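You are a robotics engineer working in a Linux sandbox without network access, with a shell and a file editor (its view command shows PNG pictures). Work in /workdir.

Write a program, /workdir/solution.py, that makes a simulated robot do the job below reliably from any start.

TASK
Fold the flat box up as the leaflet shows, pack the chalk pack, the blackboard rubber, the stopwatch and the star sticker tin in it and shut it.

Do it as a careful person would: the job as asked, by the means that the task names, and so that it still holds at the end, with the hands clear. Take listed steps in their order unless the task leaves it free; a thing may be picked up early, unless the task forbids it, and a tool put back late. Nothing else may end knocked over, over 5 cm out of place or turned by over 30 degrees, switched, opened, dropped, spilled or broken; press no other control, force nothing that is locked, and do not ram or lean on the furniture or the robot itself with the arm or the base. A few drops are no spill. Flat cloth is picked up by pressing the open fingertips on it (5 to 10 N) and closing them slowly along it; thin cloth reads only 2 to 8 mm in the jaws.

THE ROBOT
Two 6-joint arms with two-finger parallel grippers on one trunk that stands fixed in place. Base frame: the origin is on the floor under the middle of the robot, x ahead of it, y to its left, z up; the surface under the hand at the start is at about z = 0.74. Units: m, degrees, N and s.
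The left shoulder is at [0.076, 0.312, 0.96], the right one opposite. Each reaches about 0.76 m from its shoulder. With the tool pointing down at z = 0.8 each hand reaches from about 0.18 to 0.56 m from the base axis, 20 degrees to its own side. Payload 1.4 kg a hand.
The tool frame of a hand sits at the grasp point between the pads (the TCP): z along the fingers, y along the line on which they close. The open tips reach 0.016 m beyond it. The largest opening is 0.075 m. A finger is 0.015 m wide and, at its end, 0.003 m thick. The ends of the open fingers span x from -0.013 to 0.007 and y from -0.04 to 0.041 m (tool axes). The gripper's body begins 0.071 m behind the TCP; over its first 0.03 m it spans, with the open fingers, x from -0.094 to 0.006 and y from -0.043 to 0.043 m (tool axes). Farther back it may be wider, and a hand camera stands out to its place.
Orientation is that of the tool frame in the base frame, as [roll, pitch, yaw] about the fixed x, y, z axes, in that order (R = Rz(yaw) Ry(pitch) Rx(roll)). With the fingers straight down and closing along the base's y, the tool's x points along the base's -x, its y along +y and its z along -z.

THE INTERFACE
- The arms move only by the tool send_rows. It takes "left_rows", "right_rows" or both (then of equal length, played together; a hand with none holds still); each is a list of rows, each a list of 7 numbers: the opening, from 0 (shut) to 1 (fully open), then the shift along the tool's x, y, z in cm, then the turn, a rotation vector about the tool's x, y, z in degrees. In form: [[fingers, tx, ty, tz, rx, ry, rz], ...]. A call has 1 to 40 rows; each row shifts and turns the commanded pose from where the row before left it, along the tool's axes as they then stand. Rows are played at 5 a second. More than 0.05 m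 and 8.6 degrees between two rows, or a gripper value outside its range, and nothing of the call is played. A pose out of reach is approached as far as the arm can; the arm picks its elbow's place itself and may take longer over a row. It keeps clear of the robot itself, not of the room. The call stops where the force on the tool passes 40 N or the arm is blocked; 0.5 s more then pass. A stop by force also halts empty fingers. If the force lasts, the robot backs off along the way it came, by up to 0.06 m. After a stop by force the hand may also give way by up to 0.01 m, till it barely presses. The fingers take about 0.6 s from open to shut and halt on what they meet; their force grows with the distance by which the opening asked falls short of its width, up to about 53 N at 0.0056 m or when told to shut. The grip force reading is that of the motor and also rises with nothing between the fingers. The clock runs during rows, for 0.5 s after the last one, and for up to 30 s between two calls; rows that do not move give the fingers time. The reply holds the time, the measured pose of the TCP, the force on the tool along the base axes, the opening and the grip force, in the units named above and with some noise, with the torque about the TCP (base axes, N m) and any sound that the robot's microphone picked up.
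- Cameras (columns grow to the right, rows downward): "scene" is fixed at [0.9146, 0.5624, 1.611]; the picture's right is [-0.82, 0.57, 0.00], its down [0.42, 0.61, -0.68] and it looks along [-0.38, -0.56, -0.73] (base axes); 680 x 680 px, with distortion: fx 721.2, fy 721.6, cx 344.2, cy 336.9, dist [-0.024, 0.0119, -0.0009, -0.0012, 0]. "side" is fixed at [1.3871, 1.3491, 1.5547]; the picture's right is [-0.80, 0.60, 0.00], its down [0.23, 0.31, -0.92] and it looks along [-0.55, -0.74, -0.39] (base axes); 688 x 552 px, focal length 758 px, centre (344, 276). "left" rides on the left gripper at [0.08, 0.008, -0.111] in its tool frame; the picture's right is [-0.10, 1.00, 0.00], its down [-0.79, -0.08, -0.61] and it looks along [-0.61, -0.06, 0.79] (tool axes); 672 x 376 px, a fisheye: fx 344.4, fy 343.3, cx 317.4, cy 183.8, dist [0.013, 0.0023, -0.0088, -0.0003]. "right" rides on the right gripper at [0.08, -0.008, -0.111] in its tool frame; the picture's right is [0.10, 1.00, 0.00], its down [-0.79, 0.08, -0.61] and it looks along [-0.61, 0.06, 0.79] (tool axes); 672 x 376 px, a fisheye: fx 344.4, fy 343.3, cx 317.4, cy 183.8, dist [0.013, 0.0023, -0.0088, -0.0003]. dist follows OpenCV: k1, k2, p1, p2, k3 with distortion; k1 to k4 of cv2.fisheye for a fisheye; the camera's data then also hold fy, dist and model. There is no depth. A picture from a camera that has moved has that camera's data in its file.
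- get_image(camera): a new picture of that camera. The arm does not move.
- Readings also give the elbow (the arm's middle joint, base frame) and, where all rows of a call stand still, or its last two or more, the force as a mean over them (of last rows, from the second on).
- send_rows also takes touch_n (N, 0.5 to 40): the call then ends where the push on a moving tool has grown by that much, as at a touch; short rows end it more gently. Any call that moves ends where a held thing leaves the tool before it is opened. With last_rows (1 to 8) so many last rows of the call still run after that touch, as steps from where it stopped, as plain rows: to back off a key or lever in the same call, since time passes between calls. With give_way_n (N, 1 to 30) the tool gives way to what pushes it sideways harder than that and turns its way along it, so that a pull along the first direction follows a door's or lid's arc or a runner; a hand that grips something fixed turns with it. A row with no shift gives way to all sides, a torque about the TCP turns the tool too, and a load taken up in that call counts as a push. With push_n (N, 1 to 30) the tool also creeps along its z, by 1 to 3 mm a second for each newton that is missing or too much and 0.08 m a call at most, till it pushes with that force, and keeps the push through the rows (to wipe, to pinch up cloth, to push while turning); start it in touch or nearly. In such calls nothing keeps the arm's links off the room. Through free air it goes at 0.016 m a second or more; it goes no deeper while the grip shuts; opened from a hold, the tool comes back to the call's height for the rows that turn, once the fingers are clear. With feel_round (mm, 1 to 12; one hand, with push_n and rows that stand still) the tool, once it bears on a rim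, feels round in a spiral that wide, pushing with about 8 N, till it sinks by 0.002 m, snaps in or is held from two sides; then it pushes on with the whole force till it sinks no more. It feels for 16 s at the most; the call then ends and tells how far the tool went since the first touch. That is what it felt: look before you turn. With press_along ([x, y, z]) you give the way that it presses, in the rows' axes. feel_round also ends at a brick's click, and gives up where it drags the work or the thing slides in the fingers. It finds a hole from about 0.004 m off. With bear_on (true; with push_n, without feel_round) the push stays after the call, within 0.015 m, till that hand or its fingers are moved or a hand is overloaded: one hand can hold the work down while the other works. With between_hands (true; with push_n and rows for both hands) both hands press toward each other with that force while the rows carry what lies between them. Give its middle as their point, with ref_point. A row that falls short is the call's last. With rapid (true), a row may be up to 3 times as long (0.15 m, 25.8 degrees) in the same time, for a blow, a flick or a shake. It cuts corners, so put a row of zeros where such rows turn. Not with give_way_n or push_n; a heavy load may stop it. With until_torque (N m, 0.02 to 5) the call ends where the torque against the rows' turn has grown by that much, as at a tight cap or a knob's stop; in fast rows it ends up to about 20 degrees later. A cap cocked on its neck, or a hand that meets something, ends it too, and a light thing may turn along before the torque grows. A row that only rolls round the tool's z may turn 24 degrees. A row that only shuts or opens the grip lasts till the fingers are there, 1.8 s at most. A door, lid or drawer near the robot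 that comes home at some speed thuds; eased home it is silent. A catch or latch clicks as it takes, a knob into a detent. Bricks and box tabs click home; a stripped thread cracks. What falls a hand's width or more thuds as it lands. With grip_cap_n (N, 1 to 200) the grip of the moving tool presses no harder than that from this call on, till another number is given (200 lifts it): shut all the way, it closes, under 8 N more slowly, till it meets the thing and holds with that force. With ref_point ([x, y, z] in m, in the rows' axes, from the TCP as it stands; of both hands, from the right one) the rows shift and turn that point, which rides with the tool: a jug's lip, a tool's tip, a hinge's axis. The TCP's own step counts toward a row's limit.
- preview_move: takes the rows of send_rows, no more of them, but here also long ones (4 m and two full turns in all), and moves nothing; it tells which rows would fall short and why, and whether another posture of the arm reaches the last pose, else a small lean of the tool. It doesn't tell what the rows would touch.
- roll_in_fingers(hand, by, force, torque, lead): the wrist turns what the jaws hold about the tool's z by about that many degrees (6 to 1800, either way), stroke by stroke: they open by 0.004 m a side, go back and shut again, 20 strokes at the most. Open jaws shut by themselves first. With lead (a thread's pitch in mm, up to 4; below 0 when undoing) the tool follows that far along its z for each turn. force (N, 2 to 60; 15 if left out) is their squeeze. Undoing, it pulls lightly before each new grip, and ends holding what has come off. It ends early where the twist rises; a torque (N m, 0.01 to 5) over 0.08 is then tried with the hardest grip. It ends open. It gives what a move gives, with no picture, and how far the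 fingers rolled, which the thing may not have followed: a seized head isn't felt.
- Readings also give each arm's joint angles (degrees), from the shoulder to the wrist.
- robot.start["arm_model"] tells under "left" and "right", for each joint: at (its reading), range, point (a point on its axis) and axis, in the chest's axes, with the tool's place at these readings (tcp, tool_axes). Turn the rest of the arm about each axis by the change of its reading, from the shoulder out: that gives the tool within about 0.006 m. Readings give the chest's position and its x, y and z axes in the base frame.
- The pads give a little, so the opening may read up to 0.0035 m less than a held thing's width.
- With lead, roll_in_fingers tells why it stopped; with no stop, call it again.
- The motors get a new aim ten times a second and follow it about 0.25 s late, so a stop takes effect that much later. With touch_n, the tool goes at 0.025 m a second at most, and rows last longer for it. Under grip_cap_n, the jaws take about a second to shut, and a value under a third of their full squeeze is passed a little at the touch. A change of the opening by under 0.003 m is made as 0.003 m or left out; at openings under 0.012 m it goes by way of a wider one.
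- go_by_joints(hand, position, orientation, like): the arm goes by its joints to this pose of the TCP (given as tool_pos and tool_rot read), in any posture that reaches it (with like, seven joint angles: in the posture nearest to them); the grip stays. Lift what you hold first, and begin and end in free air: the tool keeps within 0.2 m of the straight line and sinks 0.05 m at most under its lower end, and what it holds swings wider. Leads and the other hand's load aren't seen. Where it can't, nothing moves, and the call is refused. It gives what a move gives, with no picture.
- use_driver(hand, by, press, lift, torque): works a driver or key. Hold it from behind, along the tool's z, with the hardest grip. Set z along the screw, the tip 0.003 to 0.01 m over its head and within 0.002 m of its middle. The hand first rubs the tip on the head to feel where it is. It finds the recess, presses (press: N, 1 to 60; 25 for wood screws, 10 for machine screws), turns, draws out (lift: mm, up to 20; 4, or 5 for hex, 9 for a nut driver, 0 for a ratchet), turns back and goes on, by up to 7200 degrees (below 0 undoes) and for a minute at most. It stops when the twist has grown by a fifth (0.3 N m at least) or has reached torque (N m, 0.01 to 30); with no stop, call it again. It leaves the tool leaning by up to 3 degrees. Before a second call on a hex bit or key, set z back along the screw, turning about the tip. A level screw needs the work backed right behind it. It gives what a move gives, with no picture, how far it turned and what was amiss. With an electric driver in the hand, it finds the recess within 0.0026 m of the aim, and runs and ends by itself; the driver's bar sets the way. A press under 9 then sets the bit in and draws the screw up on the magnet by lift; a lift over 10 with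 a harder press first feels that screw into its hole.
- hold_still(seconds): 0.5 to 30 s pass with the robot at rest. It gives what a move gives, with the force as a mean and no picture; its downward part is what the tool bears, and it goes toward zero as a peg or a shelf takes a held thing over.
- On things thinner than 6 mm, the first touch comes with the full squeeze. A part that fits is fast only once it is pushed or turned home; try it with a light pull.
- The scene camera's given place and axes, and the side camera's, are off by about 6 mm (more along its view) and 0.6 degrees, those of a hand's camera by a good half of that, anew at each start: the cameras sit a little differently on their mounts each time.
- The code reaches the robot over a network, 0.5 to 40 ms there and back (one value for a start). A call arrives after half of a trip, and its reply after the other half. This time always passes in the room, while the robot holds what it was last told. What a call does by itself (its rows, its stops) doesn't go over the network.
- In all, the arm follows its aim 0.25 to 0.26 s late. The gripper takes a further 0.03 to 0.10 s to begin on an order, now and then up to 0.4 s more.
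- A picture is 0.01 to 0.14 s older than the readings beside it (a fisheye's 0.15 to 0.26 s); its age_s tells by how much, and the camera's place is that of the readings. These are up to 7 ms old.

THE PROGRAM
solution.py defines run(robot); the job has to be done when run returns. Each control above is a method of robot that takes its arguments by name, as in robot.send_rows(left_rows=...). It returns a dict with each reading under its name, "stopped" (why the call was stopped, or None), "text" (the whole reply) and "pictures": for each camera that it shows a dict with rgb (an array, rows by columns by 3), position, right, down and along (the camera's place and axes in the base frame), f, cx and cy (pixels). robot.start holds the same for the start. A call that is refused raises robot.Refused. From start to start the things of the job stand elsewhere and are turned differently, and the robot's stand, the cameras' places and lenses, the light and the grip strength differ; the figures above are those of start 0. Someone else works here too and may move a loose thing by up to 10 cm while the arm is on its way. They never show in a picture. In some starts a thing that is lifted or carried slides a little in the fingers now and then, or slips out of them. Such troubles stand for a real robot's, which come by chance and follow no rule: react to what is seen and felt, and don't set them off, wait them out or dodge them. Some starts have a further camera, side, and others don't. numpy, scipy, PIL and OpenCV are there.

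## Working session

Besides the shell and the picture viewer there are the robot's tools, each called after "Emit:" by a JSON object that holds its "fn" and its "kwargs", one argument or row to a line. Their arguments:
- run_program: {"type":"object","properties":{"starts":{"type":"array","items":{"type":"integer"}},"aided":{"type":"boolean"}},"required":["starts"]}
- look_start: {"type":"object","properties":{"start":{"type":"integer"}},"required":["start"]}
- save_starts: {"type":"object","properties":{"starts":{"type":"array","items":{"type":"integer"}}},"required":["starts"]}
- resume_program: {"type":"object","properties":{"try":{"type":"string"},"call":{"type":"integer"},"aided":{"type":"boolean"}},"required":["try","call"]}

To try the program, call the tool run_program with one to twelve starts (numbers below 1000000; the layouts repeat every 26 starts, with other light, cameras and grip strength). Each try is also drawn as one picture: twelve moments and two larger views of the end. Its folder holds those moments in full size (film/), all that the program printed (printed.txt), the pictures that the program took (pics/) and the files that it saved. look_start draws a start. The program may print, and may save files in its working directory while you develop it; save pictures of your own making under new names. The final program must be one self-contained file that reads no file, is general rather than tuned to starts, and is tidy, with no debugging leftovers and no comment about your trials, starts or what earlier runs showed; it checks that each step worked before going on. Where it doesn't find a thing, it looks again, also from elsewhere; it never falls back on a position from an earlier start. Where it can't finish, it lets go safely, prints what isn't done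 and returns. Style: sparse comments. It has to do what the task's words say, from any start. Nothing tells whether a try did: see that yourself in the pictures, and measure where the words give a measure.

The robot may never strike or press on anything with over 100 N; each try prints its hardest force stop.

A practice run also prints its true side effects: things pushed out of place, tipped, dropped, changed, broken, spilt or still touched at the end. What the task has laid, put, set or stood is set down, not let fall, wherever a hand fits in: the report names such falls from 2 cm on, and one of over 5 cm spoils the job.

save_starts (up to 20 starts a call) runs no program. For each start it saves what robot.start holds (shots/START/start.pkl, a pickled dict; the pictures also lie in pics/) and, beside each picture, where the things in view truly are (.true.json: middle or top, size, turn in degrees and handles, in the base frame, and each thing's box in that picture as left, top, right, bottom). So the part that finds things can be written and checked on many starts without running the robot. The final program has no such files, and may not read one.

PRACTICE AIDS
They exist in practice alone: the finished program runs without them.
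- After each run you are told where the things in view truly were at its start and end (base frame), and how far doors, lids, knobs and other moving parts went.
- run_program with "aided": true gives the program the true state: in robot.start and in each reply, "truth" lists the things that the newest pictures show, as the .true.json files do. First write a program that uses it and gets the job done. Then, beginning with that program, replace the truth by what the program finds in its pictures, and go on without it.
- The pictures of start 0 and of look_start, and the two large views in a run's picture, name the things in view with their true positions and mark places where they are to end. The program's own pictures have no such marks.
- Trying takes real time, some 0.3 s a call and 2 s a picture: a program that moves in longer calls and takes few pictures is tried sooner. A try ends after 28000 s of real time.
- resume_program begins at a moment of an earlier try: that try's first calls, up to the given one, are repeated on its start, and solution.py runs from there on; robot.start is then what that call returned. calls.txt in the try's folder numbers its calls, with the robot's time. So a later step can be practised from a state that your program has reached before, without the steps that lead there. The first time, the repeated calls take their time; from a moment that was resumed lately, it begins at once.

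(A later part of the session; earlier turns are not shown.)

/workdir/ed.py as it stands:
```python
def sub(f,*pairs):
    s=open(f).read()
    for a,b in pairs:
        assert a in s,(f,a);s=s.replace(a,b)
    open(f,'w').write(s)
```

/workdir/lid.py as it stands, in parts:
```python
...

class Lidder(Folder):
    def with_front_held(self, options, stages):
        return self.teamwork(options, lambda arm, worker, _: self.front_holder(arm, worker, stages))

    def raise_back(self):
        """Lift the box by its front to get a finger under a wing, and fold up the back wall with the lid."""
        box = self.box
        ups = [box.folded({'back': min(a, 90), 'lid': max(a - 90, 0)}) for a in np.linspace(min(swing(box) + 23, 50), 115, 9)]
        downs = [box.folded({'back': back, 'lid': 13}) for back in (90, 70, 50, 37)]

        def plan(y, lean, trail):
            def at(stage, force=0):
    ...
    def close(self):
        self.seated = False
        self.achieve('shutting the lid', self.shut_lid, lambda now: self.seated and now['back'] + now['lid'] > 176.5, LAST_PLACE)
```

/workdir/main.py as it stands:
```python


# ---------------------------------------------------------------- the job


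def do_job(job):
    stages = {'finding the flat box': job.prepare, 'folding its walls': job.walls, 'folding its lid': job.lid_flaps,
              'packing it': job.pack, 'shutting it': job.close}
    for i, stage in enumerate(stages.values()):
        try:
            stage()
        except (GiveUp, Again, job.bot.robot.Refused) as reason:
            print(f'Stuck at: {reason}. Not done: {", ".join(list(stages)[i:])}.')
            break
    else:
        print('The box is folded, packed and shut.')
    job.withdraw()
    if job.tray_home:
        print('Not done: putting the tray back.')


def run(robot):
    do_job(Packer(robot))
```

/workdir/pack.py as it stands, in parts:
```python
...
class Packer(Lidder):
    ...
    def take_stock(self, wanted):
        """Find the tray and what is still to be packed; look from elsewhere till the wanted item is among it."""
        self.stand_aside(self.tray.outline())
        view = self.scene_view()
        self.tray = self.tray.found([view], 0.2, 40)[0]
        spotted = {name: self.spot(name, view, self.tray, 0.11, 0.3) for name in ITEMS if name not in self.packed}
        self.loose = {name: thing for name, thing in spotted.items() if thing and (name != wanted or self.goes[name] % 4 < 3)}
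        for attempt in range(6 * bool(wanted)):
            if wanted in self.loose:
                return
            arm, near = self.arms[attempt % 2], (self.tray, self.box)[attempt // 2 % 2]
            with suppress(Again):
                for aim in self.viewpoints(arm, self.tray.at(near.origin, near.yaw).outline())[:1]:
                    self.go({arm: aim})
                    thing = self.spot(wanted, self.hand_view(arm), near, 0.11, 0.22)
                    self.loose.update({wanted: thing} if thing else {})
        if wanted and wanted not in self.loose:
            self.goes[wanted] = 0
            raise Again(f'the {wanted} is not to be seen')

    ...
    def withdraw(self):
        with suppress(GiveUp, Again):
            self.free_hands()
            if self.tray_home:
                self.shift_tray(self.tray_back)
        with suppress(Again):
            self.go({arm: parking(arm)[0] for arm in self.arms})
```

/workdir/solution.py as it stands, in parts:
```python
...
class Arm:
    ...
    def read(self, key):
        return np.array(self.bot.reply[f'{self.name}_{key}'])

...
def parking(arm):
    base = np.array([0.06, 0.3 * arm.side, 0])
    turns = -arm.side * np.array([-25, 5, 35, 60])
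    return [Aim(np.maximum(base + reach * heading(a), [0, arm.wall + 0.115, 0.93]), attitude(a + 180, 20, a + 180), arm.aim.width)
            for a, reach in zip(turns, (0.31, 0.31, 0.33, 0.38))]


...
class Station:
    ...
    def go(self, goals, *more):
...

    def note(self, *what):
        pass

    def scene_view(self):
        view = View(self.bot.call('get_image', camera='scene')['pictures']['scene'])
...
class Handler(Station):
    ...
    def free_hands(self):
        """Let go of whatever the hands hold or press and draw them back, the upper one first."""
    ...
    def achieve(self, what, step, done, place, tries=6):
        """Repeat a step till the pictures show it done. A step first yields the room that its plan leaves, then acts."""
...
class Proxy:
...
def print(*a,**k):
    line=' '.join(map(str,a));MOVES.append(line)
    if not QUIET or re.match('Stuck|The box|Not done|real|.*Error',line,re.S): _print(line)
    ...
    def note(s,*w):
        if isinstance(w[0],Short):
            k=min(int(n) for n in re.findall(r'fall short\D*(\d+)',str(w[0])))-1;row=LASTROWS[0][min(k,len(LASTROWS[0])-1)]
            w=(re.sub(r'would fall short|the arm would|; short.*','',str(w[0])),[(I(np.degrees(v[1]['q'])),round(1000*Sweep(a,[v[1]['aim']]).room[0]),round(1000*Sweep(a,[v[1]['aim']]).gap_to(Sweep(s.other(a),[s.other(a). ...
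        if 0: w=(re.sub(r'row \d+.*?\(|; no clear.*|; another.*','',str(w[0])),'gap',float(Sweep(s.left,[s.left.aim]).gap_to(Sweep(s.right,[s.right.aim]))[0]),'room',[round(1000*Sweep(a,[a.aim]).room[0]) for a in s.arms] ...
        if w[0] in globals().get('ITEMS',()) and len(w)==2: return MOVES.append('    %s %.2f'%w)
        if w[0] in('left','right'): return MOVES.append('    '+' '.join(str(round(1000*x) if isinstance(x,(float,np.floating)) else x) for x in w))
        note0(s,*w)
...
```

```bash
cd /workdir && cat sight.py
```

```text
# ---------------------------------------------------------------- seeing the box

HALF_OUTLINES = {
    'side': [(150.8, -83), (150.8, 83)],
    'front ear': [(149.5, -84), (149, -125), (139, -142), (104.5, -142), (104.5, -86)],
    'back ear': [(104.5, 86), (104.5, 138.5), (140, 138.5), (149, 122), (149.5, 84)],
    'wing': [(99, 142), (117.5, 154), (137.8, 186), (137.8, 274), (99, 289)],
    'front': [(102, -88), (102, -135)],
    'inner': [(98.5, -143), (96.5, -190.5), (75, -190.5), (39, -193), (0, -190.5)],
    'back': [(102, 88), (102, 135)],
    'tuck': [(92, 300), (82, 338.5), (0, 338.5)],
}
NAMES = list(PANELS)
EXTENTS = np.array([PANELS[name][3] for name in NAMES], float)


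def _edges():
    """Short pieces of the blank's cut edges and creases: panel, the panel hinged there, middle, way along, way out."""
    lines = [('base', 'base', (s * 41, -79.5), (s * 72, -79.5)) for s in (-1, 1)]
    for name, (parent, out, distance, (x0, x1, y0, y1)) in PANELS.items():
        if parent:
            ends = [(out[0] * distance, y) for y in (y0, y1)] if out[0] else [(x, out[1] * distance) for x in (x0, x1)]
            lines.append((parent, name, *ends))
    for part, half in HALF_OUTLINES.items():
        for s, side in ((-1, 'left'), (1, 'right')):
            name = part if part in PANELS else f'{side} {part}'
            lines += [(name, None, (s * a[0], a[1]), (s * b[0], b[1])) for a, b in zip(half, half[1:])]
    pieces = []
    for name, hinged, a, b in lines:
        a, b = np.array([*a, MID]), np.array([*b, MID])
        n = max(1, round(np.linalg.norm(b - a) / 14))
        out = np.cross(unit(b - a), Z)
        out *= np.sign(out[:2] @ (a[:2] - EXTENTS[NAMES.index(name)].reshape(2, 2).mean(1))) * (hinged is None)
        pieces += [(NAMES.index(name), NAMES.index(hinged or name), a + (b - a) * (i + 0.5) / n, unit(b - a), out)
                   for i in range(n)]
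    beside_slots = [piece[2][1] == -86.5 and 32 < abs(piece[2][0]) < 80 for piece in pieces]
    return (np.array(column)[~np.array(beside_slots)] for column in zip(*pieces))


OWNER, HINGED, SPOTS, TANGENTS, OUTWARD = _edges()
IS_CUT = OUTWARD.any(1)
PITCH = 0.5  # mm between the samples of a profile across an edge


def panel_frames(box):
    return tuple(np.array(part) for part in zip(*(box.frame(name) for name in NAMES)))


def family(name):
    return [name] + [kin for child in NAMES if PANELS[child][0] == name for kin in family(child)]


def belongs(names):
    return np.isin(OWNER, [NAMES.index(name) for name in names])


def edge_points(box, names=NAMES):
    R, t = panel_frames(box)
    return (np.einsum('nij,nj->ni', R[OWNER], SPOTS * MM) + t[OWNER])[belongs(names)]


def sample(image, uv):
    flat = np.clip(uv, -9, 9999).reshape(-1, uv.shape[-2], 2).astype(np.float32)
    values = cv2.remap(image, flat, None, cv2.INTER_LINEAR, borderValue=(np.nan,) * 3)
    return values.reshape(uv.shape[:-1] + image.shape[2:])


def credit(strength):
    """How much an edge response of about 1 or more speaks for an edge there; nothing where the view is blocked."""
    return np.nan_to_num(strength / (1 + np.abs(strength)) - 0.4)


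class View:
    def __init__(self, picture):
        self.lens = picture
        self.pose = camera_pose(picture)
        self.rgb = picture['rgb'].astype(np.float32)
        self.soft = cv2.GaussianBlur(self.rgb, (0, 0), 1.5)
        self.warm = self.soft[..., 0] > 1.15 * self.soft[..., 2] + 5
        size, self.play = (11, 0.5) if picture.get('model') == 'fisheye' else (5, 0.06)
        self.foreign = cv2.morphologyEx((~self.warm).astype(np.uint8), cv2.MORPH_OPEN, np.ones((size, size)))
        self.near_card = cv2.dilate(1 - self.foreign, np.ones((7, 7))).astype(np.float32)
        self.tone = self.card_tone = self.tone_without(self.foreign)

    def tone_without(self, mask):
        tone = np.log(self.rgb + 10)
        tone[cv2.dilate(mask, np.ones((5, 5))) > 0] = np.nan
        return tone

    def hidden_by(self, balls, radii):
        """Take only these balls to block the view, and whatever else isn't card or wood to lie behind the box."""
        offsets, mask = (balls - self.pose[0]) @ self.pose[1], np.zeros_like(self.foreign)
        sizes = 1.1 * self.lens['f'] * np.arcsin(np.minimum(radii / np.linalg.norm(offsets, axis=1), 1))
        for uv, size in zip(self.project(balls)[offsets[:, 2] > 0], sizes[offsets[:, 2] > 0]):
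            cv2.circle(mask, uv.astype(int).tolist(), int(size), 1, -1)
        self.tone = self.tone_without(self.foreign * mask)
        return self

    def turned(self, w):
        view = copy.copy(self)
        view.pose = self.pose[0], spin(w) @ self.pose[1]
        return view

    def project(self, points, pose=None):
        position, axes = pose or self.pose
        x, y, z = np.moveaxis((points - position) @ axes, -1, 0)
        k = [*self.lens.get('dist', ()), 0, 0, 0, 0, 0]
        if self.lens.get('model') == 'fisheye':
            r = np.hypot(x, y) + 1e-12
            a = np.minimum(np.arctan2(r, z), 1.5)
            gain = a * np.polyval([k[3], k[2], k[1], k[0], 1], a * a) / r
            u, v = x * gain, y * gain
        else:
            x, y = np.clip(np.array([x, y]) / np.maximum(z, 1e-3), -1.2, 1.2)
            r = x * x + y * y
            gain = np.polyval([k[4], k[1], k[0], 1], r)
            u = x * gain + 2 * k[2] * x * y + k[3] * (r + 2 * x * x)
            v = y * gain + k[2] * (r + 2 * y * y) + 2 * k[3] * x * y
        return np.stack([self.lens['cx'] + self.lens['f'] * u, self.lens['cy'] + self.lens.get('fy', self.lens['f']) * v], -1)

    def shows(self, points):
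        uv = self.project(points)
        return ((uv > 4) & (uv < np.array(self.rgb.shape[1::-1]) - 5)).all(-1)


class Edges:
    """The pieces of edge that a view should show of a box, with what the picture holds across each of them."""

    def __init__(self, view, box, chosen=True, in_picture=True):
        self.view = view
        R, t = panel_frames(box)
        eye = np.einsum('nij,ni->nj', R, view.pose[0] - t) / MM
        sight = unit(eye[OWNER] - SPOTS)
        spots = SPOTS + Z * (MID * np.sign(sight[:, 2]) * ((sight * OUTWARD).sum(1) < 0.15))[:, None]
        points = np.einsum('nij,nj->ni', R[OWNER], spots * MM) + t[OWNER]
        near = np.einsum('kij,nki->nkj', R, points[:, None] - t) / MM
        share = (MID - near[..., 2]) / (eye[:, 2] - near[..., 2] + 1e-9)
        hit = (near + share[..., None] * (eye - near))[..., :2]
        hidden = ((hit > EXTENTS[:, ::2] + 1) & (hit < EXTENTS[:, 1::2] - 1)).all(-1) & (share > 0.008)
        slant = np.linalg.norm(np.cross(sight, TANGENTS), axis=1)
        is_line = ~IS_CUT & (np.einsum('ni,ni->n', R[OWNER, :, 2], R[HINGED, :, 2]) > 0.85)
        shown = ~hidden.any(1) & (slant > 0.35) & ~(is_line & (np.abs(sight[:, 2]) < 0.4 * slant))
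        self.index = np.flatnonzero(chosen & shown & (view.shows(points) | (not in_picture)))
        self.spots, self.points, self.owner = spots[self.index], points[self.index], OWNER[self.index]
        self.tangents = np.einsum('nij,nj->ni', R[self.owner], TANGENTS[self.index])
        self.is_line = is_line[self.index]
        self.is_face = ((sight * OUTWARD).sum(1) > 0.35)[self.index]
        self.uv = view.project(self.points)
        self.along = view.project(self.points + self.tangents * MM) - self.uv
        self.normal = unit(self.along[:, ::-1] * [1, -1])
        across = unit(np.cross(self.tangents, self.points - view.pose[0]))
        self.scale = np.abs(((view.project(self.points + across * MM) - self.uv) * self.normal).sum(1))

    def strength(self, reach):
        """Edge response up to `reach` mm to either side: a dark band for an open crease, else flutes or a change of colour."""
        n = round(reach / PITCH)
        if not len(self.index):
            return np.zeros((0, 2 * n + 1))
        across = np.arange(-n - 18, n + 19)[:, None, None] * PITCH * (self.normal * self.scale[:, None])[:, None, None]
        uv = self.uv[:, None, None] + across + np.linspace(-6, 6, 7)[:, None] * self.along[:, None, None]
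        strips = sample(self.view.tone, np.swapaxes(uv, 1, 2))
        profile, ripple = strips.mean(1), strips.mean(3).std(1)

        def blur(values, mm, order=0):
            return ndimage.gaussian_filter1d(values, mm / PITCH, 1, order, truncate=2.3)

        band = (blur(profile, 4) - blur(profile, 2)).mean(2) / 0.008
        change = blur(np.sqrt((blur(profile, 1.1, 1) ** 2).mean(2)), 1.2) / 0.007
        flutes = np.maximum(blur(ripple, 1.3) - blur(ripple, 4), 0) / 0.006
        change = np.where(self.is_face[:, None], 0.8 * blur(change, 1) + flutes, change)
        near_card = sample(self.view.near_card, uv[:, :, 3])
        return (np.where(self.is_line[:, None], band, change) * near_card)[:, 18:-18]

    def shares(self):
        """Pieces that fall on one another in the picture share what it shows there."""
        apart = self.uv[:, None] - self.uv
        across = np.abs((apart * self.normal).sum(-1)) < 3 * self.scale
        along = np.abs((apart * self.along).sum(-1)) < 7 * (self.along ** 2).sum(1)
        return 1 / (across & along & (np.abs(self.normal @ self.normal.T) > 0.95)).sum(0).clip(1)

    def match(self, reach):
        strength = self.strength(reach)
        self.seen = np.isfinite(strength).mean(1) > 0.6
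        strength = np.nan_to_num(strength)
        rows, n = np.arange(len(strength)), strength.shape[1] // 2
        best = (strength * (1 - 0.4 * np.linspace(-1, 1, 2 * n + 1) ** 2))[:, 1:-1].argmax(1) + 1
        a, b, c = (strength[rows, best + i] for i in (-1, 0, 1))
        self.offset = (best - n + np.clip(0.5 * (a - c) / np.minimum(a - 2 * b + c, -1e-6), -2, 2)) * PITCH
        self.found = self.seen & (b > 0.7) & (np.abs(self.offset) < reach - PITCH)
        self.weight = self.found * self.shares() * np.minimum(b / 2, 1) / np.hypot(0.8, 0.4 / self.scale)
        return self

    def shifts(self, points=None, pose=None):
        uv = self.view.project(self.points if points is None else points, pose)
        return ((uv - self.uv) * self.normal).sum(1) / self.scale

    def misses(self, points=None, pose=None):
        return (self.shifts(points, pose) - self.offset) * self.weight

    def carried(self, frames):
        R, t = frames
        return np.einsum('nij,nj->ni', R[self.owner], self.spots * MM) + t[self.owner]


def table_grid(corner, shape, cell, height=TABLE):
    i, j = np.mgrid[:shape[0], :shape[1]]
    return np.stack([corner[0] + i * cell, corner[1] + j * cell, np.full(shape, height)], -1)


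def search(view, box, radius, yaws, cell=0.002):
    """Slide and turn the box's low edges over the picture as it lies on the table; gives the best place."""
    n, border = round(radius / cell), round(0.42 / cell)
    corner = box.origin[:2] - (n + border) * cell
    image = sample(view.card_tone, view.project(table_grid(corner, (2 * (n + border) + 1,) * 2, cell, TABLE + 0.003)))
    blocked = cv2.dilate(np.isnan(image[..., 0]).astype(np.uint8), np.ones((7, 7))) > 0
    image = np.nan_to_num(image)
    i, j = np.mgrid[-6:7, -6:7] * cell / MM
    maps = {}
    for k in range(18):
        c, s = heading(10 * k)[:2]
        across, window = j * c - i * s, np.exp(-0.5 * ((i * c + j * s) / 5) ** 2)
        narrow, wide, fine = (w / w.sum() for w in (window * np.exp(-0.5 * (across / mm) ** 2) for mm in (2.3, 4.6, 1.6)))
        band = cv2.filter2D(image.mean(2), -1, wide - narrow) / 0.008
        change = np.sqrt((cv2.filter2D(image, -1, fine * across / 1.6 ** 2) ** 2).mean(2)) / 0.012
        for is_line, strength in ((True, band), (False, change)):
            maps[k, is_line] = cv2.blur(np.where(blocked, 0, credit(strength) + 0.2 * is_line), (2, 2)).astype(np.float32)
    best = -np.inf, box
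    eye = view.pose[0]
    for yaw in yaws:
        turned = box.at(box.origin, box.yaw + yaw)
        edges = Edges(view, turned, in_picture=False)
        ends = np.array([edges.points, edges.points + edges.tangents * MM])
        ends = eye + (ends - eye) * ((eye[2] - TABLE - 0.003) / (eye[2] - ends[..., 2:]))
        bins = np.rint(np.degrees(np.arctan2(*(ends[1] - ends[0]).T[1::-1])) / 10).astype(int) % 18
        cells = np.rint((ends[0, :, :2] - box.origin[:2]) / cell).astype(int)
        low = (edges.points[:, 2] < TABLE + 0.06) & (np.abs(cells) < border).all(1)
        total = np.zeros((2 * n + 1,) * 2, np.float32)
        for (a, b), k, is_line in zip(cells[low] + border, bins[low], edges.is_line[low]):
            total += maps[k, is_line][a:a + 2 * n + 1, b:b + 2 * n + 1]
        if total.max() > best[0]:
            shift = (np.array(np.unravel_index(total.argmax(), total.shape)) - n) * cell
            best = total.max(), box.at(box.origin + [*shift, 0], turned.yaw)
    return best


def soften(misses, scale):
    return np.sign(misses) * scale * np.sqrt(np.log1p((misses / scale) ** 2))


def shifted(box, d):
    """The box moved by mm along the table and turned by degrees."""
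    return box.at(box.origin + [d[0] * MM, d[1] * MM, 0], box.yaw + d[2])


def best_shift(views, box, chosen, reach=60):
    grid = np.mgrid[-30:31:2, -30:31:2, -9:9.1:1].reshape(3, -1).T
    total = -((grid / [12, 12, 4]) ** 2).sum(1)
    for view in views:
        edges = Edges(view, box, chosen)
        credits = ndimage.maximum_filter1d(credit(edges.strength(reach)), 3, 1)
        credits[:, [0, -1]] = 0
        slopes = np.array([edges.shifts(edges.carried(panel_frames(shifted(box, d)))) for d in np.eye(3)])
        for row, slope in zip(credits, slopes.T):
            total += row.take(np.rint((grid @ slope + reach) / PITCH).astype(int), mode='clip')
    return shifted(box, grid[total.argmax()])


def evidence(views, box, chosen=True):
    edges = [Edges(view, box, chosen) for view in views]
    return sum(credit(e.strength(1)).max(1, initial=-1) @ e.shares() for e in edges)


def best_angle(views, box, name, doubt, chosen):
    """The fold's likeliest angle, and by how much rival angles leave it in doubt."""
    angles = box.angles[name] + np.arange(-2 * doubt, 2 * doubt + 1, 1.5 if name in ('back', 'lid') else 2.5)
    angles = angles[(angles > (-65 if 'ear' in name else -6)) & (angles < {'inner': 100, 'back': 92, 'lid': 94}.get(name, 125))]
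    scores = [evidence(views, box.folded({name: angle}), chosen) for angle in angles] - 0.4 * ((angles - box.angles[name]) / doubt) ** 2
    best = angles[scores.argmax()]
    return box.folded({name: best}), np.sqrt(np.average((angles - best) ** 2, weights=np.exp(1.5 * (scores - scores.max()))))


def refine(views, box, doubts, chosen):
    """Fit the box's place and folds to the nearest edges, with a little play in each camera's aim."""
    prior = np.r_[20, 20, 6, list(doubts.values()), np.repeat([view.play for view in views], 3)]
    first = 3 + len(doubts)

    def model(d):
        return shifted(box, d).folded({name: box.angles[name] + change for name, change in zip(doubts, d[3:])})

    def aimed(d):
        return [view.turned(np.radians(w)) for view, w in zip(views, d[first:].reshape(-1, 3))]

    def misses(d):
        frames = panel_frames(model(d))
        return np.concatenate([soften(e.misses(e.carried(frames), view.pose), reach / 3) / 2
                               for e, view in zip(edges, aimed(d))] + [d / prior])

    d = np.zeros(len(prior))
    for reach in (7, 4, 3):
        edges = [Edges(view, model(d), chosen).match(reach) for view in aimed(d)]
        fit = least_squares(misses, d, xtol=1e-3, ftol=1e-3, max_nfev=8)
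        d = fit.x
    spread = np.sqrt(np.diag(np.linalg.inv(fit.jac.T @ fit.jac)))
    share = sum(e.found.sum() for e in edges) / (20 + sum(e.seen.sum() for e in edges))
    return aimed(d), model(d), share, {'place': spread[:2].max(), **dict(zip(doubts, spread[3:]))}


def track(views, box, doubts):
    """Fit the box to the views; `doubts` has the degrees by which folds may be off.

    Gives the box, the evidence for it, the share of its edges that were found, and how far off each fold may still be.
    """
    def settled(names):
        return ~belongs([kin for name in names for kin in family(name)])

    unsure, rivals = [name for name in NAMES if name in doubts], {}
    box = best_shift(views, box, settled(unsure))
    aimed, box = refine(views, box, {}, settled(unsure))[:2]
    for i, name in enumerate(unsure):
        box, rivals[name] = best_angle(aimed, box, name, doubts[name], settled(unsure[i + 1:]))
    aimed, box, share, spread = refine(views, box, {name: doubts.get(name, 2) for name in NAMES if box.angles[name] and name != 'top'}, True)
    return box, evidence(aimed, box), share, {**spread, **{name: max(spread.get(name, 0), rivals[name]) for name in unsure}}


# ---------------------------------------------------------------- calibration

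SCENE_DOUBT = np.array([0.008] * 3 + [0.011] * 3)
HAND_DOUBT = np.array([0.015] * 3 + [0.07] * 3)
ARM_DOUBT = np.array([0.03] * 6 + [0.004] * 3 + [0.006] * 3 + [1e-4, 0.001, 0.002, 0.01, 0.03, 0.01])
FINGERTIPS = np.array([[7, -38.5, 11.5], [7, 38.5, 11.5]]) * MM


def resect(view, box, doubt, reaches):
    """Move the camera till the flat blank's edges fit; gives the number found and the pose's covariance."""
    position, axes = view.pose
    d = np.zeros(6)

    def pose(d):
        return position + d[:3], spin(d[3:]) @ axes

    for reach in reaches:
        edges = Edges(view, box).match(reach)
        fit = least_squares(lambda d: np.r_[soften(edges.misses(pose=pose(d)), reach / 3) / 2, d / doubt], d,
                            x_scale=0.01, max_nfev=12)
        d = fit.x
        view.pose = pose(d)
    return edges, np.linalg.inv(fit.jac.T @ fit.jac)


class Fix:
    """Where a picture puts its camera relative to the flat blank."""

    def __init__(self, view, box):
        self.view, self.given = view, view.pose
        box = search(view, box, 0.05, np.arange(-9, 10, 1.5))[1]
        (position, axes), points, fits = view.pose, Edges(view, box).points, []
        pivot = points.sum(0) / max(len(points), 1)
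        for zoom, *tilt in product((1, 0.92, 1.08), (0, -0.07, 0.07), (0, -0.07, 0.07)):
            Q = spin([*tilt, 0])
            view.pose = pivot + zoom * Q @ (position - pivot), Q @ axes
            edges, covariance = resect(view, box, HAND_DOUBT, (12, 9, 6, 4, 3))
            fits.append((evidence([view], box), edges, covariance, view.pose))
            if edges.found.sum() > 0.87 * edges.seen.sum():
                break
        _, edges, self.covariance, view.pose = max(fits, key=lambda fit: fit[0])
        self.good = edges.found.sum() > max(30, 0.6 * edges.seen.sum())
        self.position, self.axes = box.R.T @ (view.pose[0] - box.origin), box.R.T @ view.pose[1]

    def errors(self, box, pose, doubt):
        turned = unspin(pose[1] @ (box.R @ self.axes).T)
        root = np.linalg.cholesky(self.covariance + np.diag(doubt ** 2))
        return np.linalg.solve(root, np.r_[pose[0] - box.origin - box.R @ self.position, turned])


def find_fingertips(views, guesses):
    """The open fingers stay put in a hand camera's pictures while the bright table changes behind them."""
    image = cv2.GaussianBlur(np.percentile([view.rgb[..., 0] for view in views], 70, 0), (0, 0), 0.7)
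    found = []
    for corner in guesses.astype(int) - [30, 32]:
        patch = cv2.resize(image[corner[1]:corner[1] + 70, corner[0]:corner[0] + 60], None, fx=4, fy=4)
        labels = ndimage.label(patch < (np.median(patch[:32]) + np.percentile(patch[-40:], 10)) / 2)[0]
        rows, columns = np.nonzero(labels == np.bincount(labels[-4:].ravel(), minlength=2)[1:].argmax() + 1)
        if not len(rows) or rows.min() < 32:
            return None
        found.append(corner + [columns[rows < rows.min() + 8].mean() / 4 - 0.375, rows.min() / 4 - 0.5])
    return np.array(found)


def calibrate(box, scene, fixes):
    """Find the arms' errors and the blank's true place together; `fixes` has each arm's joint angles and fix per picture."""
    tips = {}
    for arm, own in fixes.items():
        views = [fix.view for _, fix in own]
        tips[arm] = find_fingertips(views, views[0].project(FINGERTIPS, arm.mounted(np.zeros(18))))

    def misses(x):
        place = shifted(box, x[:3])
        out = [scene.errors(place, scene.given, SCENE_DOUBT)]
        for (arm, own), errors in zip(fixes.items(), x[3:].reshape(2, 18) * ARM_DOUBT):
            poses = zip(*arm.camera(np.array([q for q, _ in own]), errors))
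            out += [soften(fix.errors(place, pose, np.array([0.001] * 3 + [0.004] * 3)), 2)
                    for (_, fix), pose in zip(own, poses) if fix.good]
            if tips[arm] is not None:
                out.append(soften((own[0][1].view.project(FINGERTIPS, arm.mounted(errors)) - tips[arm]).ravel() / 0.7, 3))
        return np.concatenate(out + [x[3:]])

    fit = least_squares(misses, np.zeros(39), ftol=1e-4, max_nfev=40)
    for arm, errors in zip(fixes, fit.x[3:].reshape(2, 18) * ARM_DOUBT):
        arm.errors = errors
    return shifted(box, fit.x[:3])


# ---------------------------------------------------------------- the table and what stands on it


def is_blue(rgb):
    return (rgb[..., 2] > 1.45 * rgb[..., 0]) & (rgb[..., 2] > rgb[..., 1]) & (rgb[..., 2] > 35)


class Table:
    """The top as the pictures show it. What lies beyond its far part, the leaflet above all, counts as tall."""

    CELL, CORNER = 0.005, np.array([0, -0.9])

    def __init__(self, views, box, tray):
        grid = table_grid(self.CORNER, (220, 360), self.CELL)
        votes = np.zeros(grid.shape[:2])
        for view in views:
            red = view.soft[..., 0]
            wood = red > 1.35 * view.soft[..., 2]
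            top = wood & (red > 0.62 * np.percentile(red * wood, 90)) | is_blue(view.soft)
            vote = (2.0 * top - (~top & (view.soft.max(2) > 90))).astype(np.float32)
            votes += np.nan_to_num(sample(vote, view.project(grid))) * (unit(view.pose[0] - grid)[..., 2] > 0.4)
        blank = (np.abs(box.local(grid)[..., :2] - [0, 73]) < [160, 275]).all(-1)
        labels = ndimage.label(ndimage.binary_opening((votes > 0) | blank | (tray.distance(grid) < 0.015), iterations=3))[0]
        top = ndimage.binary_fill_holes(labels == np.bincount(labels.ravel(), minlength=2)[1:].argmax() + 1)
        bare = ndimage.binary_opening(top & ~blank, iterations=2) | (np.linalg.norm(grid - box.origin, axis=-1) < 0.08)
        hull = cv2.convexHull(np.argwhere(bare)[:, ::-1].astype(np.int32))
        hull = cv2.fillConvexPoly(np.zeros(top.shape, np.uint8), hull, 1)
        self.inset = (ndimage.distance_transform_edt(hull) - ndimage.distance_transform_edt(1 - hull)) * self.CELL
        self.right_end = grid[top][:, 1].min()
        far = (np.hypot(grid[..., 0], grid[..., 1]) > 0.62) & (grid[..., 0] > 0.5 + 0.2 * grid[..., 1])
        self.clearance = ndimage.distance_transform_edt(top | ~far) * self.CELL

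    def _read(self, chart, points):
        cells = (points[..., :2] - self.CORNER).reshape(-1, 2).T / self.CELL
        return ndimage.map_coordinates(chart, cells, order=1, mode='nearest').reshape(points.shape[:-1])

    def support(self, points):
        return self._read(self.inset, points)

    def distance(self, points):
        clearance = self._read(self.clearance, points)
        return clearance + 0.25 * (points[..., 2] - TABLE) * np.minimum(clearance / 0.02, 1)


class Thing:
    """An upright block or disc, known by its colour. `origin` is the middle of its underside.

    `patch` is the coloured part: its share of the width, and the height at which it begins.
    """

    def __init__(self, size, colour, is_round=False, patch=(1, 0)):
        self.size, self.colour, self.is_round, self.patch = np.array(size, float), colour, is_round, patch
        self.origin, self.yaw = TABLE * Z, 0

    def at(self, origin, yaw):
        thing = copy.copy(self)
        thing.origin, thing.yaw = np.array(origin, float), yaw
        return thing

    def point(self, p):
        return self.origin + np.asarray(p, float) @ turn(Z, self.yaw).T * MM

    def outline(self, share=1, bottom=0):
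        ring = np.array([heading(a)[:2] for a in range(0, 360, 15)])
        if not self.is_round:
            ring /= np.abs(ring).max(1, keepdims=True)
        return self.point([(*(share * self.size[:2] / 2 * spot), z) for spot in ring for z in (bottom, self.size[2])])

    def distance(self, points):
        p = np.abs((points - self.origin) @ turn(Z, self.yaw) / MM - Z * self.size[2] / 2)
        if self.is_round:
            p = np.stack([np.hypot(p[..., 0], p[..., 1]), 0 * p[..., 0], p[..., 2]], -1)
        return np.linalg.norm(np.maximum(p - self.size / 2, 0), axis=-1) * MM

    def fitted(self, views, radius, yaws, cell):
        """Where its silhouette best covers its colour, and how well: up to 1, for each view that shows it whole."""
        n, half = round(radius / cell), round((np.hypot(*self.size[:2]) / 2 + 40) * MM / cell)
        height = self.origin[2] + self.size[2] * MM
        grid = table_grid(self.origin[:2] - (n + half) * cell, (2 * (n + half) + 1,) * 2, cell, height)
        charts = [np.nan_to_num(sample(self.colour(view).astype(np.float32), view.project(grid))) for view in views]
        best = -np.inf, self
        for yaw in yaws:
            points, total = self.at(self.origin, self.yaw + yaw).outline(*self.patch), 0
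            for view, chart in zip(views, charts):
                eye = view.pose[0]
                shadow = eye + (points - eye) * ((eye[2] - height) / (eye[2] - points[:, 2:]))
                hull = cv2.convexHull(np.rint(16 * ((shadow - self.origin)[:, 1::-1] / cell + half)).astype(np.int32))
                shape = cv2.fillConvexPoly(np.zeros((2 * half + 1,) * 2, np.float32), hull, 1, shift=4)
                rim = shape - cv2.GaussianBlur(shape, (0, 0), 0.008 / cell)
                total = total + cv2.matchTemplate(chart, rim / np.abs(rim).sum(), cv2.TM_CCORR)
            if total.max() > best[0]:
                shift = (np.array(np.unravel_index(total.argmax(), total.shape)) - n) * cell
                best = total.max(), self.at(self.origin + [*shift, 0], self.yaw + yaw)
        return best

    def found(self, views, radius, turns=90):
        """The thing at its place within `radius` of here, and how sure that is."""
        thing = self.fitted(views, radius, [0] if self.is_round else range(-turns, turns, 5), 0.004)[1]
        score, thing = thing.fitted(views, 0.012, [0] if self.is_round else np.arange(-4, 4.1, 1), 0.001)
        return thing, score


TRAY = Thing((240, 210, 12), lambda view: 1.0 * is_blue(view.soft) - view.warm)
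```

```bash
cd /workdir && cat dev2.py x4.py t5.sh; echo ----; cat runs/102_start100/printed.txt | tail -20; python -c "import pyflakes" ; python -c "import vulture"; awk '{ if (length($0) > 140) c++ } END { print c }' core.py plan.py sight.py job.py fold.py lid.py pack.py main.py; awk '{ if (length($0) > 120) c++ } END { print c }' core.py plan.py sight.py job.py fold.py lid.py pack.py main.py
```

```text
import pickle,os,sys,time,traceback
SHORT={'left side':'Ls','right side':'Rs','left front ear':'LF','right front ear':'RF','left back ear':'LB','right back ear':'RB','front':'F','inner':'I','back':'B','lid':'lid','tuck':'tk','left wing':'Lw','right wing':'Rw'}
LONG={'front':'front wall','top':'wall top','inner':'inner wall','back':'back wall','tuck':'lid flap','left wing':'left lid wing','right wing':'right lid wing'}
I=lambda v:'('+','.join('%d'%round(x) for x in v)+')'
class Proxy:
    def __init__(s,robot): s.robot,s.start,s.Refused,s.n,s.truth,s.fresh,s.t=robot,robot.start,robot.Refused,0,{},set(),0;s.take(robot.start)
    def take(s,r):
        s.t=r.get('time_s',s.t)
        if r.get('truth'): s.fresh={x['name'] for x in r['truth']};s.truth.update({x['name']:x for x in r['truth']})
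    def __getattr__(s,k):
        def f(**kw):
            s.n+=1;t0=time.time();r=getattr(s.robot,k)(**kw);TIMES[k]+=time.time()-t0;s.take(r)
            for c,p in r.get('pictures',{}).items(): p['n']=s.n
            if k in('send_rows','hold_still') and JOB[0] and JOB[0].table and kw.get('seconds',9)>2: say('  .',arms=[a for a in JOB[0].arms if a.name+'_rows' in kw or a.busy],reply=r)
            return r
        return f
TIMES=Counter();T0=time.time();JOB=[None];VERBOSE=False;LOG=[];STATES={};SEEN=set()
def true_box(P):
    t=P.truth;fb=t['flat box'];yaw=fb['yaw']
    if {'flat box back wall','flat box front wall'}<=P.fresh:
        d=np.array(t['flat box back wall']['pivot'])-t['flat box front wall']['pivot'];yaw=np.degrees(np.arctan2(d[1],d[0]))-90
    a={k:t['flat box '+LONG.get(k,k)]['now'] for k in NAMES if 'flat box '+LONG.get(k,k) in t};a['inner']=a['top']=(a.get('inner',0)+a.get('top',0))/2
    return Box([*fb['centre'][:2],.74],yaw).folded(a)
def say(tag,arms=(),reply=None,show=None):
    job=JOB[0];P=job.bot.robot;b=job.box;out=f'{tag} #{P.n} t{P.t:.0f}'
    if 'flat box' in P.truth:
        T=true_box(P);out+=f" d{I(b.local(T.origin)[:2])}{wrap(T.yaw-b.yaw):+.0f}"+(f" tilt{P.truth['flat box']['tilt']}" if P.truth['flat box']['tilt']>1 else '')
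        for k in SHORT:
            fresh='flat box '+LONG.get(k,k) in P.fresh
            if reply is not None:
                if fresh and abs(T.angles[k]-b.angles[k])>3: out+=f' {SHORT[k]}={T.angles[k]:.0f}'
            elif k in(show or()) or fresh and abs(T.angles[k]-b.angles[k])>3.5: out+=f" {SHORT[k]}={b.angles[k]:.0f}/{T.angles[k]:.0f}{'' if fresh else '?'}"
    else: out+=' '+I([*b.origin[:2]*1000,b.yaw])+''.join(f' {SHORT[k]}={b.angles[k]:.0f}' for k in show or())
    if reply is not None:
        old=job.bot.reply;job.bot.reply=reply
        if ' I=' in out or ' F=' in out: out+=' T%.0f'%P.truth.get('flat box wall top',{}).get('now',-1)
        for h in arms: out+=f" |{h.name[0]} {I(b.local(h.tip(h.aim.at)))}{'e'+I(b.R.T@e*1000) if np.linalg.norm(e:=h.tip(h.aim.at)-h.aim.p)>.005 and h.aim.p[2]<.8 else ''} F{I(b.R.T@h.read('ft_force'))} w{1000*h.width:.0f}"
        job.bot.reply=old
        out+=''.join(' '+l[:60] for l in reply['text'].split('\n') if 'click' in l or 'thud' in l or 'stopped' in l)
    if reply is not None: out=re.sub(r' (LF|RF|Ls|Rs)=(8[7-9]|9[0-5])| t\d+','',out).replace('stopped in row','STOP')
    if reply is None or VERBOSE: print(out)
    else: MOVES.append(out)
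MOVES=[];_print=print;QUIET=False;SUM=[]
def print(*a,**k):
    line=' '.join(map(str,a));MOVES.append(line)
    if not QUIET or re.match('Stuck|The box|Not done|real|.*Error',line,re.S): _print(line)
def snapshot(job):
    d={k:v for k,v in vars(job).items() if k not in('bot','arms','left','right','lenses','scene','table')}
    d['tray']=job.tray and(job.tray.origin,job.tray.yaw)
    return pickle.dumps(plain(dict(job=d,arms=[{k:v for k,v in vars(a).items() if k!='bot'} for a in job.arms],n=job.bot.robot.n)))
def plain(x):
    if isinstance(x,Box): return ('Box',x.origin,x.yaw,x.angles)
    if isinstance(x,Aim): return ('Aim',vars(x))
    if isinstance(x,Grown): return None
    if isinstance(x,Thing): return ('Thing',[k for k,v in THINGS().items() if v.colour is x.colour][0],x.origin,x.yaw)
    if isinstance(x,dict): return {k:plain(v) for k,v in x.items()}
    if isinstance(x,list): return [plain(v) for v in x]
    return x
THINGS=lambda:{'tray':TRAY,**globals().get('ITEMS',{})}
def rich(x):
    if isinstance(x,tuple) and x and isinstance(x[0],str):
        return Box(*x[1:]) if x[0]=='Box' else Aim(**x[1]) if x[0]=='Aim' else THINGS()[x[1]].at(*x[2:]) if x[0]=='Thing' else x
    if isinstance(x,dict): return {k:rich(v) for k,v in x.items()}
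    if isinstance(x,list): return [rich(v) for v in x]
    return x
LASTROWS=[0]
def instrument(cls):
    hb=View.hidden_by;View.hidden_by=lambda v,*b:(setattr(v,'balls',b),hb(v,*b))[1]
    rows=Bot.rows
    def rows2(s,p): LASTROWS[0]=rows(s,p);return LASTROWS[0]
    Bot.rows=rows2
    look,survey,achieve,trk=cls.look,cls.survey,cls.achieve,track
    def track2(views,box,doubts):
        r=trk(views,box,doubts);track2.last=f'v{len(views)} s{r[2]:.2f}'
        P=JOB[0].bot.robot
        LOG.append(dict(n=P.n,views=[(v.lens,v.pose) for v in views],balls=[getattr(v,'balls',None) for v in views],prior=plain(box),doubts=dict(doubts),truth='flat box' in P.truth and plain(true_box(P)),fresh=set(P.fresh)));return r
    globals()['track']=track2
    def look2(s,*a,**k):
        d=s.outcomes[0];r=look(s,*a,**k);say('  look '+track2.last+' '+I([*s.box.origin[:2]*1000,wrap(s.box.yaw)]),show=d);STATES[s.bot.robot.n]=snapshot(s);return r
    def survey2(s):
        survey(s);say('survey '+I([*s.box.origin[:2]*1000,s.box.yaw]));STATES[s.bot.robot.n]=snapshot(s)
    def achieve2(s,what,*a,**k):
        if not a[1](s.box.angles): print(what,'at',I([*s.box.origin[:2]*1000,s.box.yaw]))
        SUM.append(' '+''.join(x[0] for x in what.split()[-3:] if x not in('the','in','up'))+':')
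        try: return achieve(s,what,*a,**k)
        finally: SUM.append('!'*(s.goes['setback']-1))
    for nm in('carry','drag','slide_tray'): setattr(cls,nm,(lambda f,c:lambda s,g:(SUM.append(c),f(s,g))[1])(getattr(cls,nm),nm[0]))
    cls.look,cls.survey,cls.achieve=look2,survey2,achieve2
    def note(s,*w):
        if isinstance(w[0],Short):
            k=min(int(n) for n in re.findall(r'fall short\D*(\d+)',str(w[0])))-1;row=LASTROWS[0][min(k,len(LASTROWS[0])-1)]
            w=(re.sub(r'would fall short|the arm would|; short.*','',str(w[0])),[(I(np.degrees(v[1]['q'])),round(1000*Sweep(a,[v[1]['aim']]).room[0]),round(1000*Sweep(a,[v[1]['aim']]).gap_to(Sweep(s.other(a),[s.other(a).aim]))[0])) for a,v in row.items()],[I(np.degrees(a.q)) for a in s.arms])
        if 0: w=(re.sub(r'row \d+.*?\(|; no clear.*|; another.*','',str(w[0])),'gap',float(Sweep(s.left,[s.left.aim]).gap_to(Sweep(s.right,[s.right.aim]))[0]),'room',[round(1000*Sweep(a,[a.aim]).room[0]) for a in s.arms],[I(np.degrees(a.q)) for a in s.arms])
        if w[0] in globals().get('ITEMS',()) and len(w)==2: return MOVES.append('    %s %.2f'%w)
        if w[0] in('left','right'): return MOVES.append('    '+' '.join(str(round(1000*x) if isinstance(x,(float,np.floating)) else x) for x in w))
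        note0(s,*w)
    cls.note=note
    note0=lambda s,*w:print('   ',*[round(1000*x) if isinstance(x,(float,np.floating)) else str(x)[:200] for x in w])
def begin(robot,cls,run=None,call=None):
    instrument(cls);P=Proxy(robot)
    if run:
        import glob;d=pickle.load(open(glob.glob(f'/workdir/runs/{run}*/state.pkl')[0],'rb'));st=rich(pickle.loads(d['states'][call]));STATES.update({k:v for k,v in d['states'].items() if k<=call})
        P.n=call;first=robot.start if 'left_tool_pos' in robot.start else P.hold_still(seconds=.5)
        P.start=dict(first,pictures=d['pictures']);job=cls(P);vars(job).update(st['job']);job.outcomes=[{}];job.goes=Counter(job.goes);job.tray=TRAY.at(*st['job']['tray']);job.scene.pose=d['scene']
        job.table=Table.__new__(Table);vars(job.table).update(d['table'])
        for a,v in zip(job.arms,st['arms']): vars(a).update(v)
    else: job=cls(P)
    JOB[0]=job;return job
def finish(job,pics=True):
    print('real s',round(time.time()-T0),'cpu',round(time.process_time()),re.sub(r' \w+:(?= |$)','',''.join(SUM)))
    open('moves.txt','w').write('\n'.join(MOVES))
    pickle.dump(dict(states=STATES,pictures=job.bot.robot.start['pictures'],scene=job.scene.pose,table=job.table and vars(job.table)),open('state.pkl','wb'))
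    if pics:
        for e in LOG: e['views']=[({k:v for k,v in l.items() if k!='rgb'},cv2.imencode('.png',l['rgb'])[1],p) for l,p in e['views']]
        pickle.dump(LOG,open('log.pkl','wb'))
def err():
    e=sys.exc_info()[1]
    return repr(e) if isinstance(e,GiveUp) else '\n'.join(l for l in traceback.format_exc().split('\n') if '^^' not in l and '~~' not in l)[-500:]
def run(robot):
    global QUIET
    job=begin(robot,Packer);QUIET=True
    try: do_job(job)
    except Exception: print(err())
    finally: finish(job)
#!/bin/bash
cd /workdir; ./mk.sh x5; echo "RUN,CALL,DB,SHIFT=$1" >> solution.py
----
The box is folded, packed and shut.
real s 2172 cpu 178 s lb:dddd rfe:c! lfe:! fw:c bw:c t:c lw:c sst:c sl:cs
5
90Traceback (most recent call last):
  File "<string>", line 1, in <module>
    import pyflakes
ModuleNotFoundError: No module named 'pyflakes'
Traceback (most recent call last):
  File "<string>", line 1, in <module>
    import vulture
ModuleNotFoundError: No module named 'vulture'
```

```bash
cd /workdir && ls v | tail -40; ls start0/pics; cat start0/pics/000_scene.true.json 2>/dev/null | head -60
```

```text
a.png
b.png
guard.pkl
lay0.pkl
lay1.pkl
lay10.pkl
lay11.pkl
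lay12.pkl
lay13.pkl
lay14.pkl
lay15.pkl
lay16.pkl
lay17.pkl
lay18.pkl
lay19.pkl
lay2.pkl
lay20.pkl
lay21.pkl
lay22.pkl
lay23.pkl
lay24.pkl
lay25.pkl
lay3.pkl
lay4.pkl
lay5.pkl
lay6.pkl
lay7.pkl
lay8.pkl
lay9.pkl
mock_a.txt
mos.npy
poses.pkl
sheet0.png
sheet1.png
sheet2.png
sheet3.png
sheet4.png
000_left.json
000_left.png
000_right.json
000_right.png
000_scene.json
000_scene.png
000_side.json
000_side.png
```

```bash
cd /workdir && python - <<'E'
from ed import sub
sub('lid.py',("class Lidder(Folder):\n","class Lidder(Folder):\n    seated = False  # the fingertip has felt the lid go all the way down\n\n"),
 ("        self.seated = False\n        self.achieve('shutting","        self.achieve('shutting"))
sub('main.py',("        except (GiveUp, Again, job.bot.robot.Refused) as reason:\n","        except Exception as reason:  # whatever it is, the hands have to let go\n"))
sub('pack.py',("        with suppress(GiveUp, Again):\n            self.free_hands()","        with suppress(GiveUp, Again, self.bot.robot.Refused):\n            self.free_hands()"),
 ("        with suppress(Again):\n            self.go({arm: parking(arm)[0] for arm in self.arms})","        with suppress(Again, self.bot.robot.Refused):\n            self.go({arm: parking(arm)[0] for arm in self.arms})"))
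E
cat > fin.py <<'E'
import re,ast,sys
HEAD='''"""Fold the flat mailer box, pack the four things from the tray into it, and shut it.

The flat blank serves first as a target to calibrate the arms and cameras. From then on a model of the box
(its place and the angle of each fold) is fitted to the pictures after every step, and a step is repeated
till the pictures show it done. Between steps the box is moved to where both arms have room for the next one.
"""
'''
src=HEAD+''.join(open(f+'.py').read() for f in 'core plan sight job fold lid pack main'.split())
src=src.replace("    def note(self, *what):\n        pass\n\n","")
src=re.sub(r"( as reason):\n +self\.note\(reason\)\n",":\n",src)
src=re.sub(r"\n +self\.note\(.*\)(?=\n)","",src)
src=src.replace("def do_job(job):\n","def run(robot):\n    job = Packer(robot)\n").replace("\n\ndef run(robot):\n    do_job(Packer(robot))\n","")
assert 'note(' not in src and 'do_job' not in src
open('solution.py','w').write(src)
tree=ast.parse(src)
from collections import Counter
used=Counter()
for n in ast.walk(tree):
    if isinstance(n,ast.Name) and isinstance(n.ctx,ast.Load): used[n.id]+=1
    if isinstance(n,ast.Attribute) and isinstance(n.ctx,ast.Load): used[n.attr]+=1
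for n in ast.walk(tree):
    names=[]
    if isinstance(n,(ast.FunctionDef,ast.ClassDef)): names=[n.name]
    if isinstance(n,(ast.Import,ast.ImportFrom)): names=[a.asname or a.name for a in n.names]
    if isinstance(n,ast.Name) and isinstance(n.ctx,ast.Store): names=[n.id]
    if isinstance(n,ast.Attribute) and isinstance(n.ctx,ast.Store): names=[n.attr]
    for k in names:
        if not used[k] and k not in('_','run','__init__'): print('unused',k,n.lineno)
for f in ast.walk(tree):
    if isinstance(f,ast.FunctionDef):
        loads={n.id for n in ast.walk(f) if isinstance(n,ast.Name) and isinstance(n.ctx,ast.Load)}
        for n in ast.walk(f):
            if isinstance(n,ast.Name) and isinstance(n.ctx,ast.Store) and n.id not in loads and n.id!='_': print('local unused',f.name,n.id,n.lineno)
        for a in f.args.args:
            if a.arg not in loads and a.arg not in('self','_'): print('arg unused',f.name,a.arg,f.lineno)
print(len(src.split('\n')),'lines; long:',[i+1 for i,l in enumerate(src.split('\n')) if len(l)>135])
E
python fin.py; tail -25 solution.py; python -c "import solution"
```

```text
2505 lines; long: [536, 840, 884, 1556, 1627, 1796, 1879, 2107, 2219, 2228, 2299, 2335, 2342]
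            self.free_hands()
            if self.tray_home:
                self.shift_tray(self.tray_back)
        with suppress(Again, self.bot.robot.Refused):
            self.go({arm: parking(arm)[0] for arm in self.arms})


# ---------------------------------------------------------------- the job


def run(robot):
    job = Packer(robot)
    stages = {'finding the flat box': job.prepare, 'folding its walls': job.walls, 'folding its lid': job.lid_flaps,
              'packing it': job.pack, 'shutting it': job.close}
    for i, stage in enumerate(stages.values()):
        try:
            stage()
        except Exception as reason:  # whatever it is, the hands have to let go
            print(f'Stuck at: {reason}. Not done: {", ".join(list(stages)[i:])}.')
            break
    else:
        print('The box is folded, packed and shut.')
    job.withdraw()
    if job.tray_home:
        print('Not done: putting the tray back.')
```

```bash
cd /workdir && awk 'length($0) > 130 { print FILENAME":"FNR": "$0 }' core.py plan.py sight.py job.py fold.py lid.py pack.py main.py
```

```text
plan.py:213:         return 4 + len(line) + (chance.uniform(0, 10) if chance else 0) + 1e4 * max(shortfall(room, a < 2, b < 2), shortfall(gap, begins, ends))
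sight.py:279:     scores = [evidence(views, box.folded({name: angle}), chosen) for angle in angles] - 0.4 * ((angles - box.angles[name]) / doubt) ** 2
sight.py:323:     aimed, box, share, spread = refine(views, box, {name: doubts.get(name, 2) for name in NAMES if box.angles[name] and name != 'top'}, True)
job.py:187:             if np.linalg.norm(now.origin - before.origin) > 0.007 or min(sum(f.good for _, f in own) for own in fixes.values()) < 5:
job.py:214:         """In each outcome, the likeliest first, folds come to some angle give or take some degrees; its first fold matters most."""
job.py:228:         return share, box, vague + [name for name in NAMES if any(abs(rival.angles[name] - box.angles[name]) > 20 for rival in rivals)]
fold.py:95:                 best = max(best, (min(room[i], hold_room) - cost, (min(room[i], hold_room), arm, details, hold)), key=lambda b: b[0])
fold.py:209:             room = margins(arm, [[aim] for grip in grips for aim in [backed(grip, 0.05)] + [carried(grip, self.box, stage) for stage in stages]],
fold.py:212:             room[:, 0] = np.min([room[:, 0], sweep.gap_from(self.box, skip=skip) - 0.004, sweep.gap_from(self.box, PALM) - 0.004], 0)
fold.py:281:             butt += [outer((x, y, 0), 3.5, (-push * share, 0, -4)) for x, share in ((158, 0), (156, 0.2), (154, 0.4), (152, 0.7), (151, 1))]
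fold.py:388:         room, arm, (at, start, end), hold = self.teamwork(options, lambda arm, worker, _: self.holder(arm, worker, spots, boxes, 11))
fold.py:450:             return down, up, [rolling(a) for a in range(10, 151, 10)], low, lambda width, push=3: finger(-1, max(-88.5, -83.5 - width / 2), 6, 0, width, (0, -push))
fold.py:460:         room, arm, (parts, top_room), hold = self.teamwork(options, lambda arm, worker, _: self.holder(arm, worker, spots, [box], 20))
fold.py:520:         best = np.argmax(np.minimum(room, 0.016) - [1e-4 * (abs(skew) + abs(toward) + 2 * lean) for _, skew, lean, toward in choices])
fold.py:530:                 self.achieve(f'folding in the {name}', lambda: self.fold_ear(name, top), lambda now: now[name] > enough, EARS_PLACE)
fold.py:533:                      lambda now: now['inner'] > 62 and self.bot.clicks > 1 or now['inner'] > 86 and self.goes['front'] > 2, FRONT_PLACE)
lid.py:105:             stages = [swung(box, swing(box) + change * t, 0.7).folded({name: now + (top - now) * t}) for t in np.linspace(0, 1, 6)]
lid.py:227:             self.bot.move({right: [push(a, 29, ahead, force)], left: [wing(min(a, self.lid_angle() + 7, NEARLY_SHUT), 95, 4.5)]}, persist=2)
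lid.py:230:                                left: [slack(left.aim).but(0.03 * inward), slack(left.aim).but(0.06 * inward + 0.02 * Z)]}, persist=2)
lid.py:237:         self.right.move(*[push(a) for a in np.linspace(min(self.lid_angle(), NEARLY_SHUT), 45, 8)], push(45).but(HOVER), persist=1)
pack.py:80:     aims = [Aim(thing.origin + (12.5 + 0.08 * abs(lean)) * MM * Z, attitude(camera, lean, camera), (thing.size[1] + play) * MM, at=PAD)
pack.py:82:     room = margins(arm, [[aim, aim.but(LIFT), backed(aim, STAND_OFF * (play > 10))] for aim in aims], obstacles).reshape(len(LEANS), -1)
pack.py:91:         grips.append(Aim(tray.point(spot), attitude(camera, lean, camera), 0.026, at=TIP + X * np.interp(lean, [-9, 9], [-0.007, 0.007])))
pack.py:163:             ends = np.array([[inverse(arm.side, aim.tcp, aim.R)[1] for aim in (grip, carried(grip, self.tray, goal))] for grip in grips])
pack.py:166:             room = margins(arm, [path + [path[0].but(0.04 * Z), path[-1].but(0.04 * Z)] for path in paths], [self.box, self.table])
pack.py:199:                     best = max(best, (score + 3 * min(self.tray_path(goal)[0] - 0.008, 0), goal if effort else None), key=lambda b: b[0])
pack.py:206:             goals = ((effort, goal) for effort, goal in self.tray_goals(self.tray) if tray_gap(goal, needed) > 0.035 and self.tray_fits(goal))
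pack.py:225:         before, self.tray = self.tray, self.tray.found([self.scene_view(), self.hand_view(arm)], 0.12, 40 if self.tray_home else 90)[0]
```

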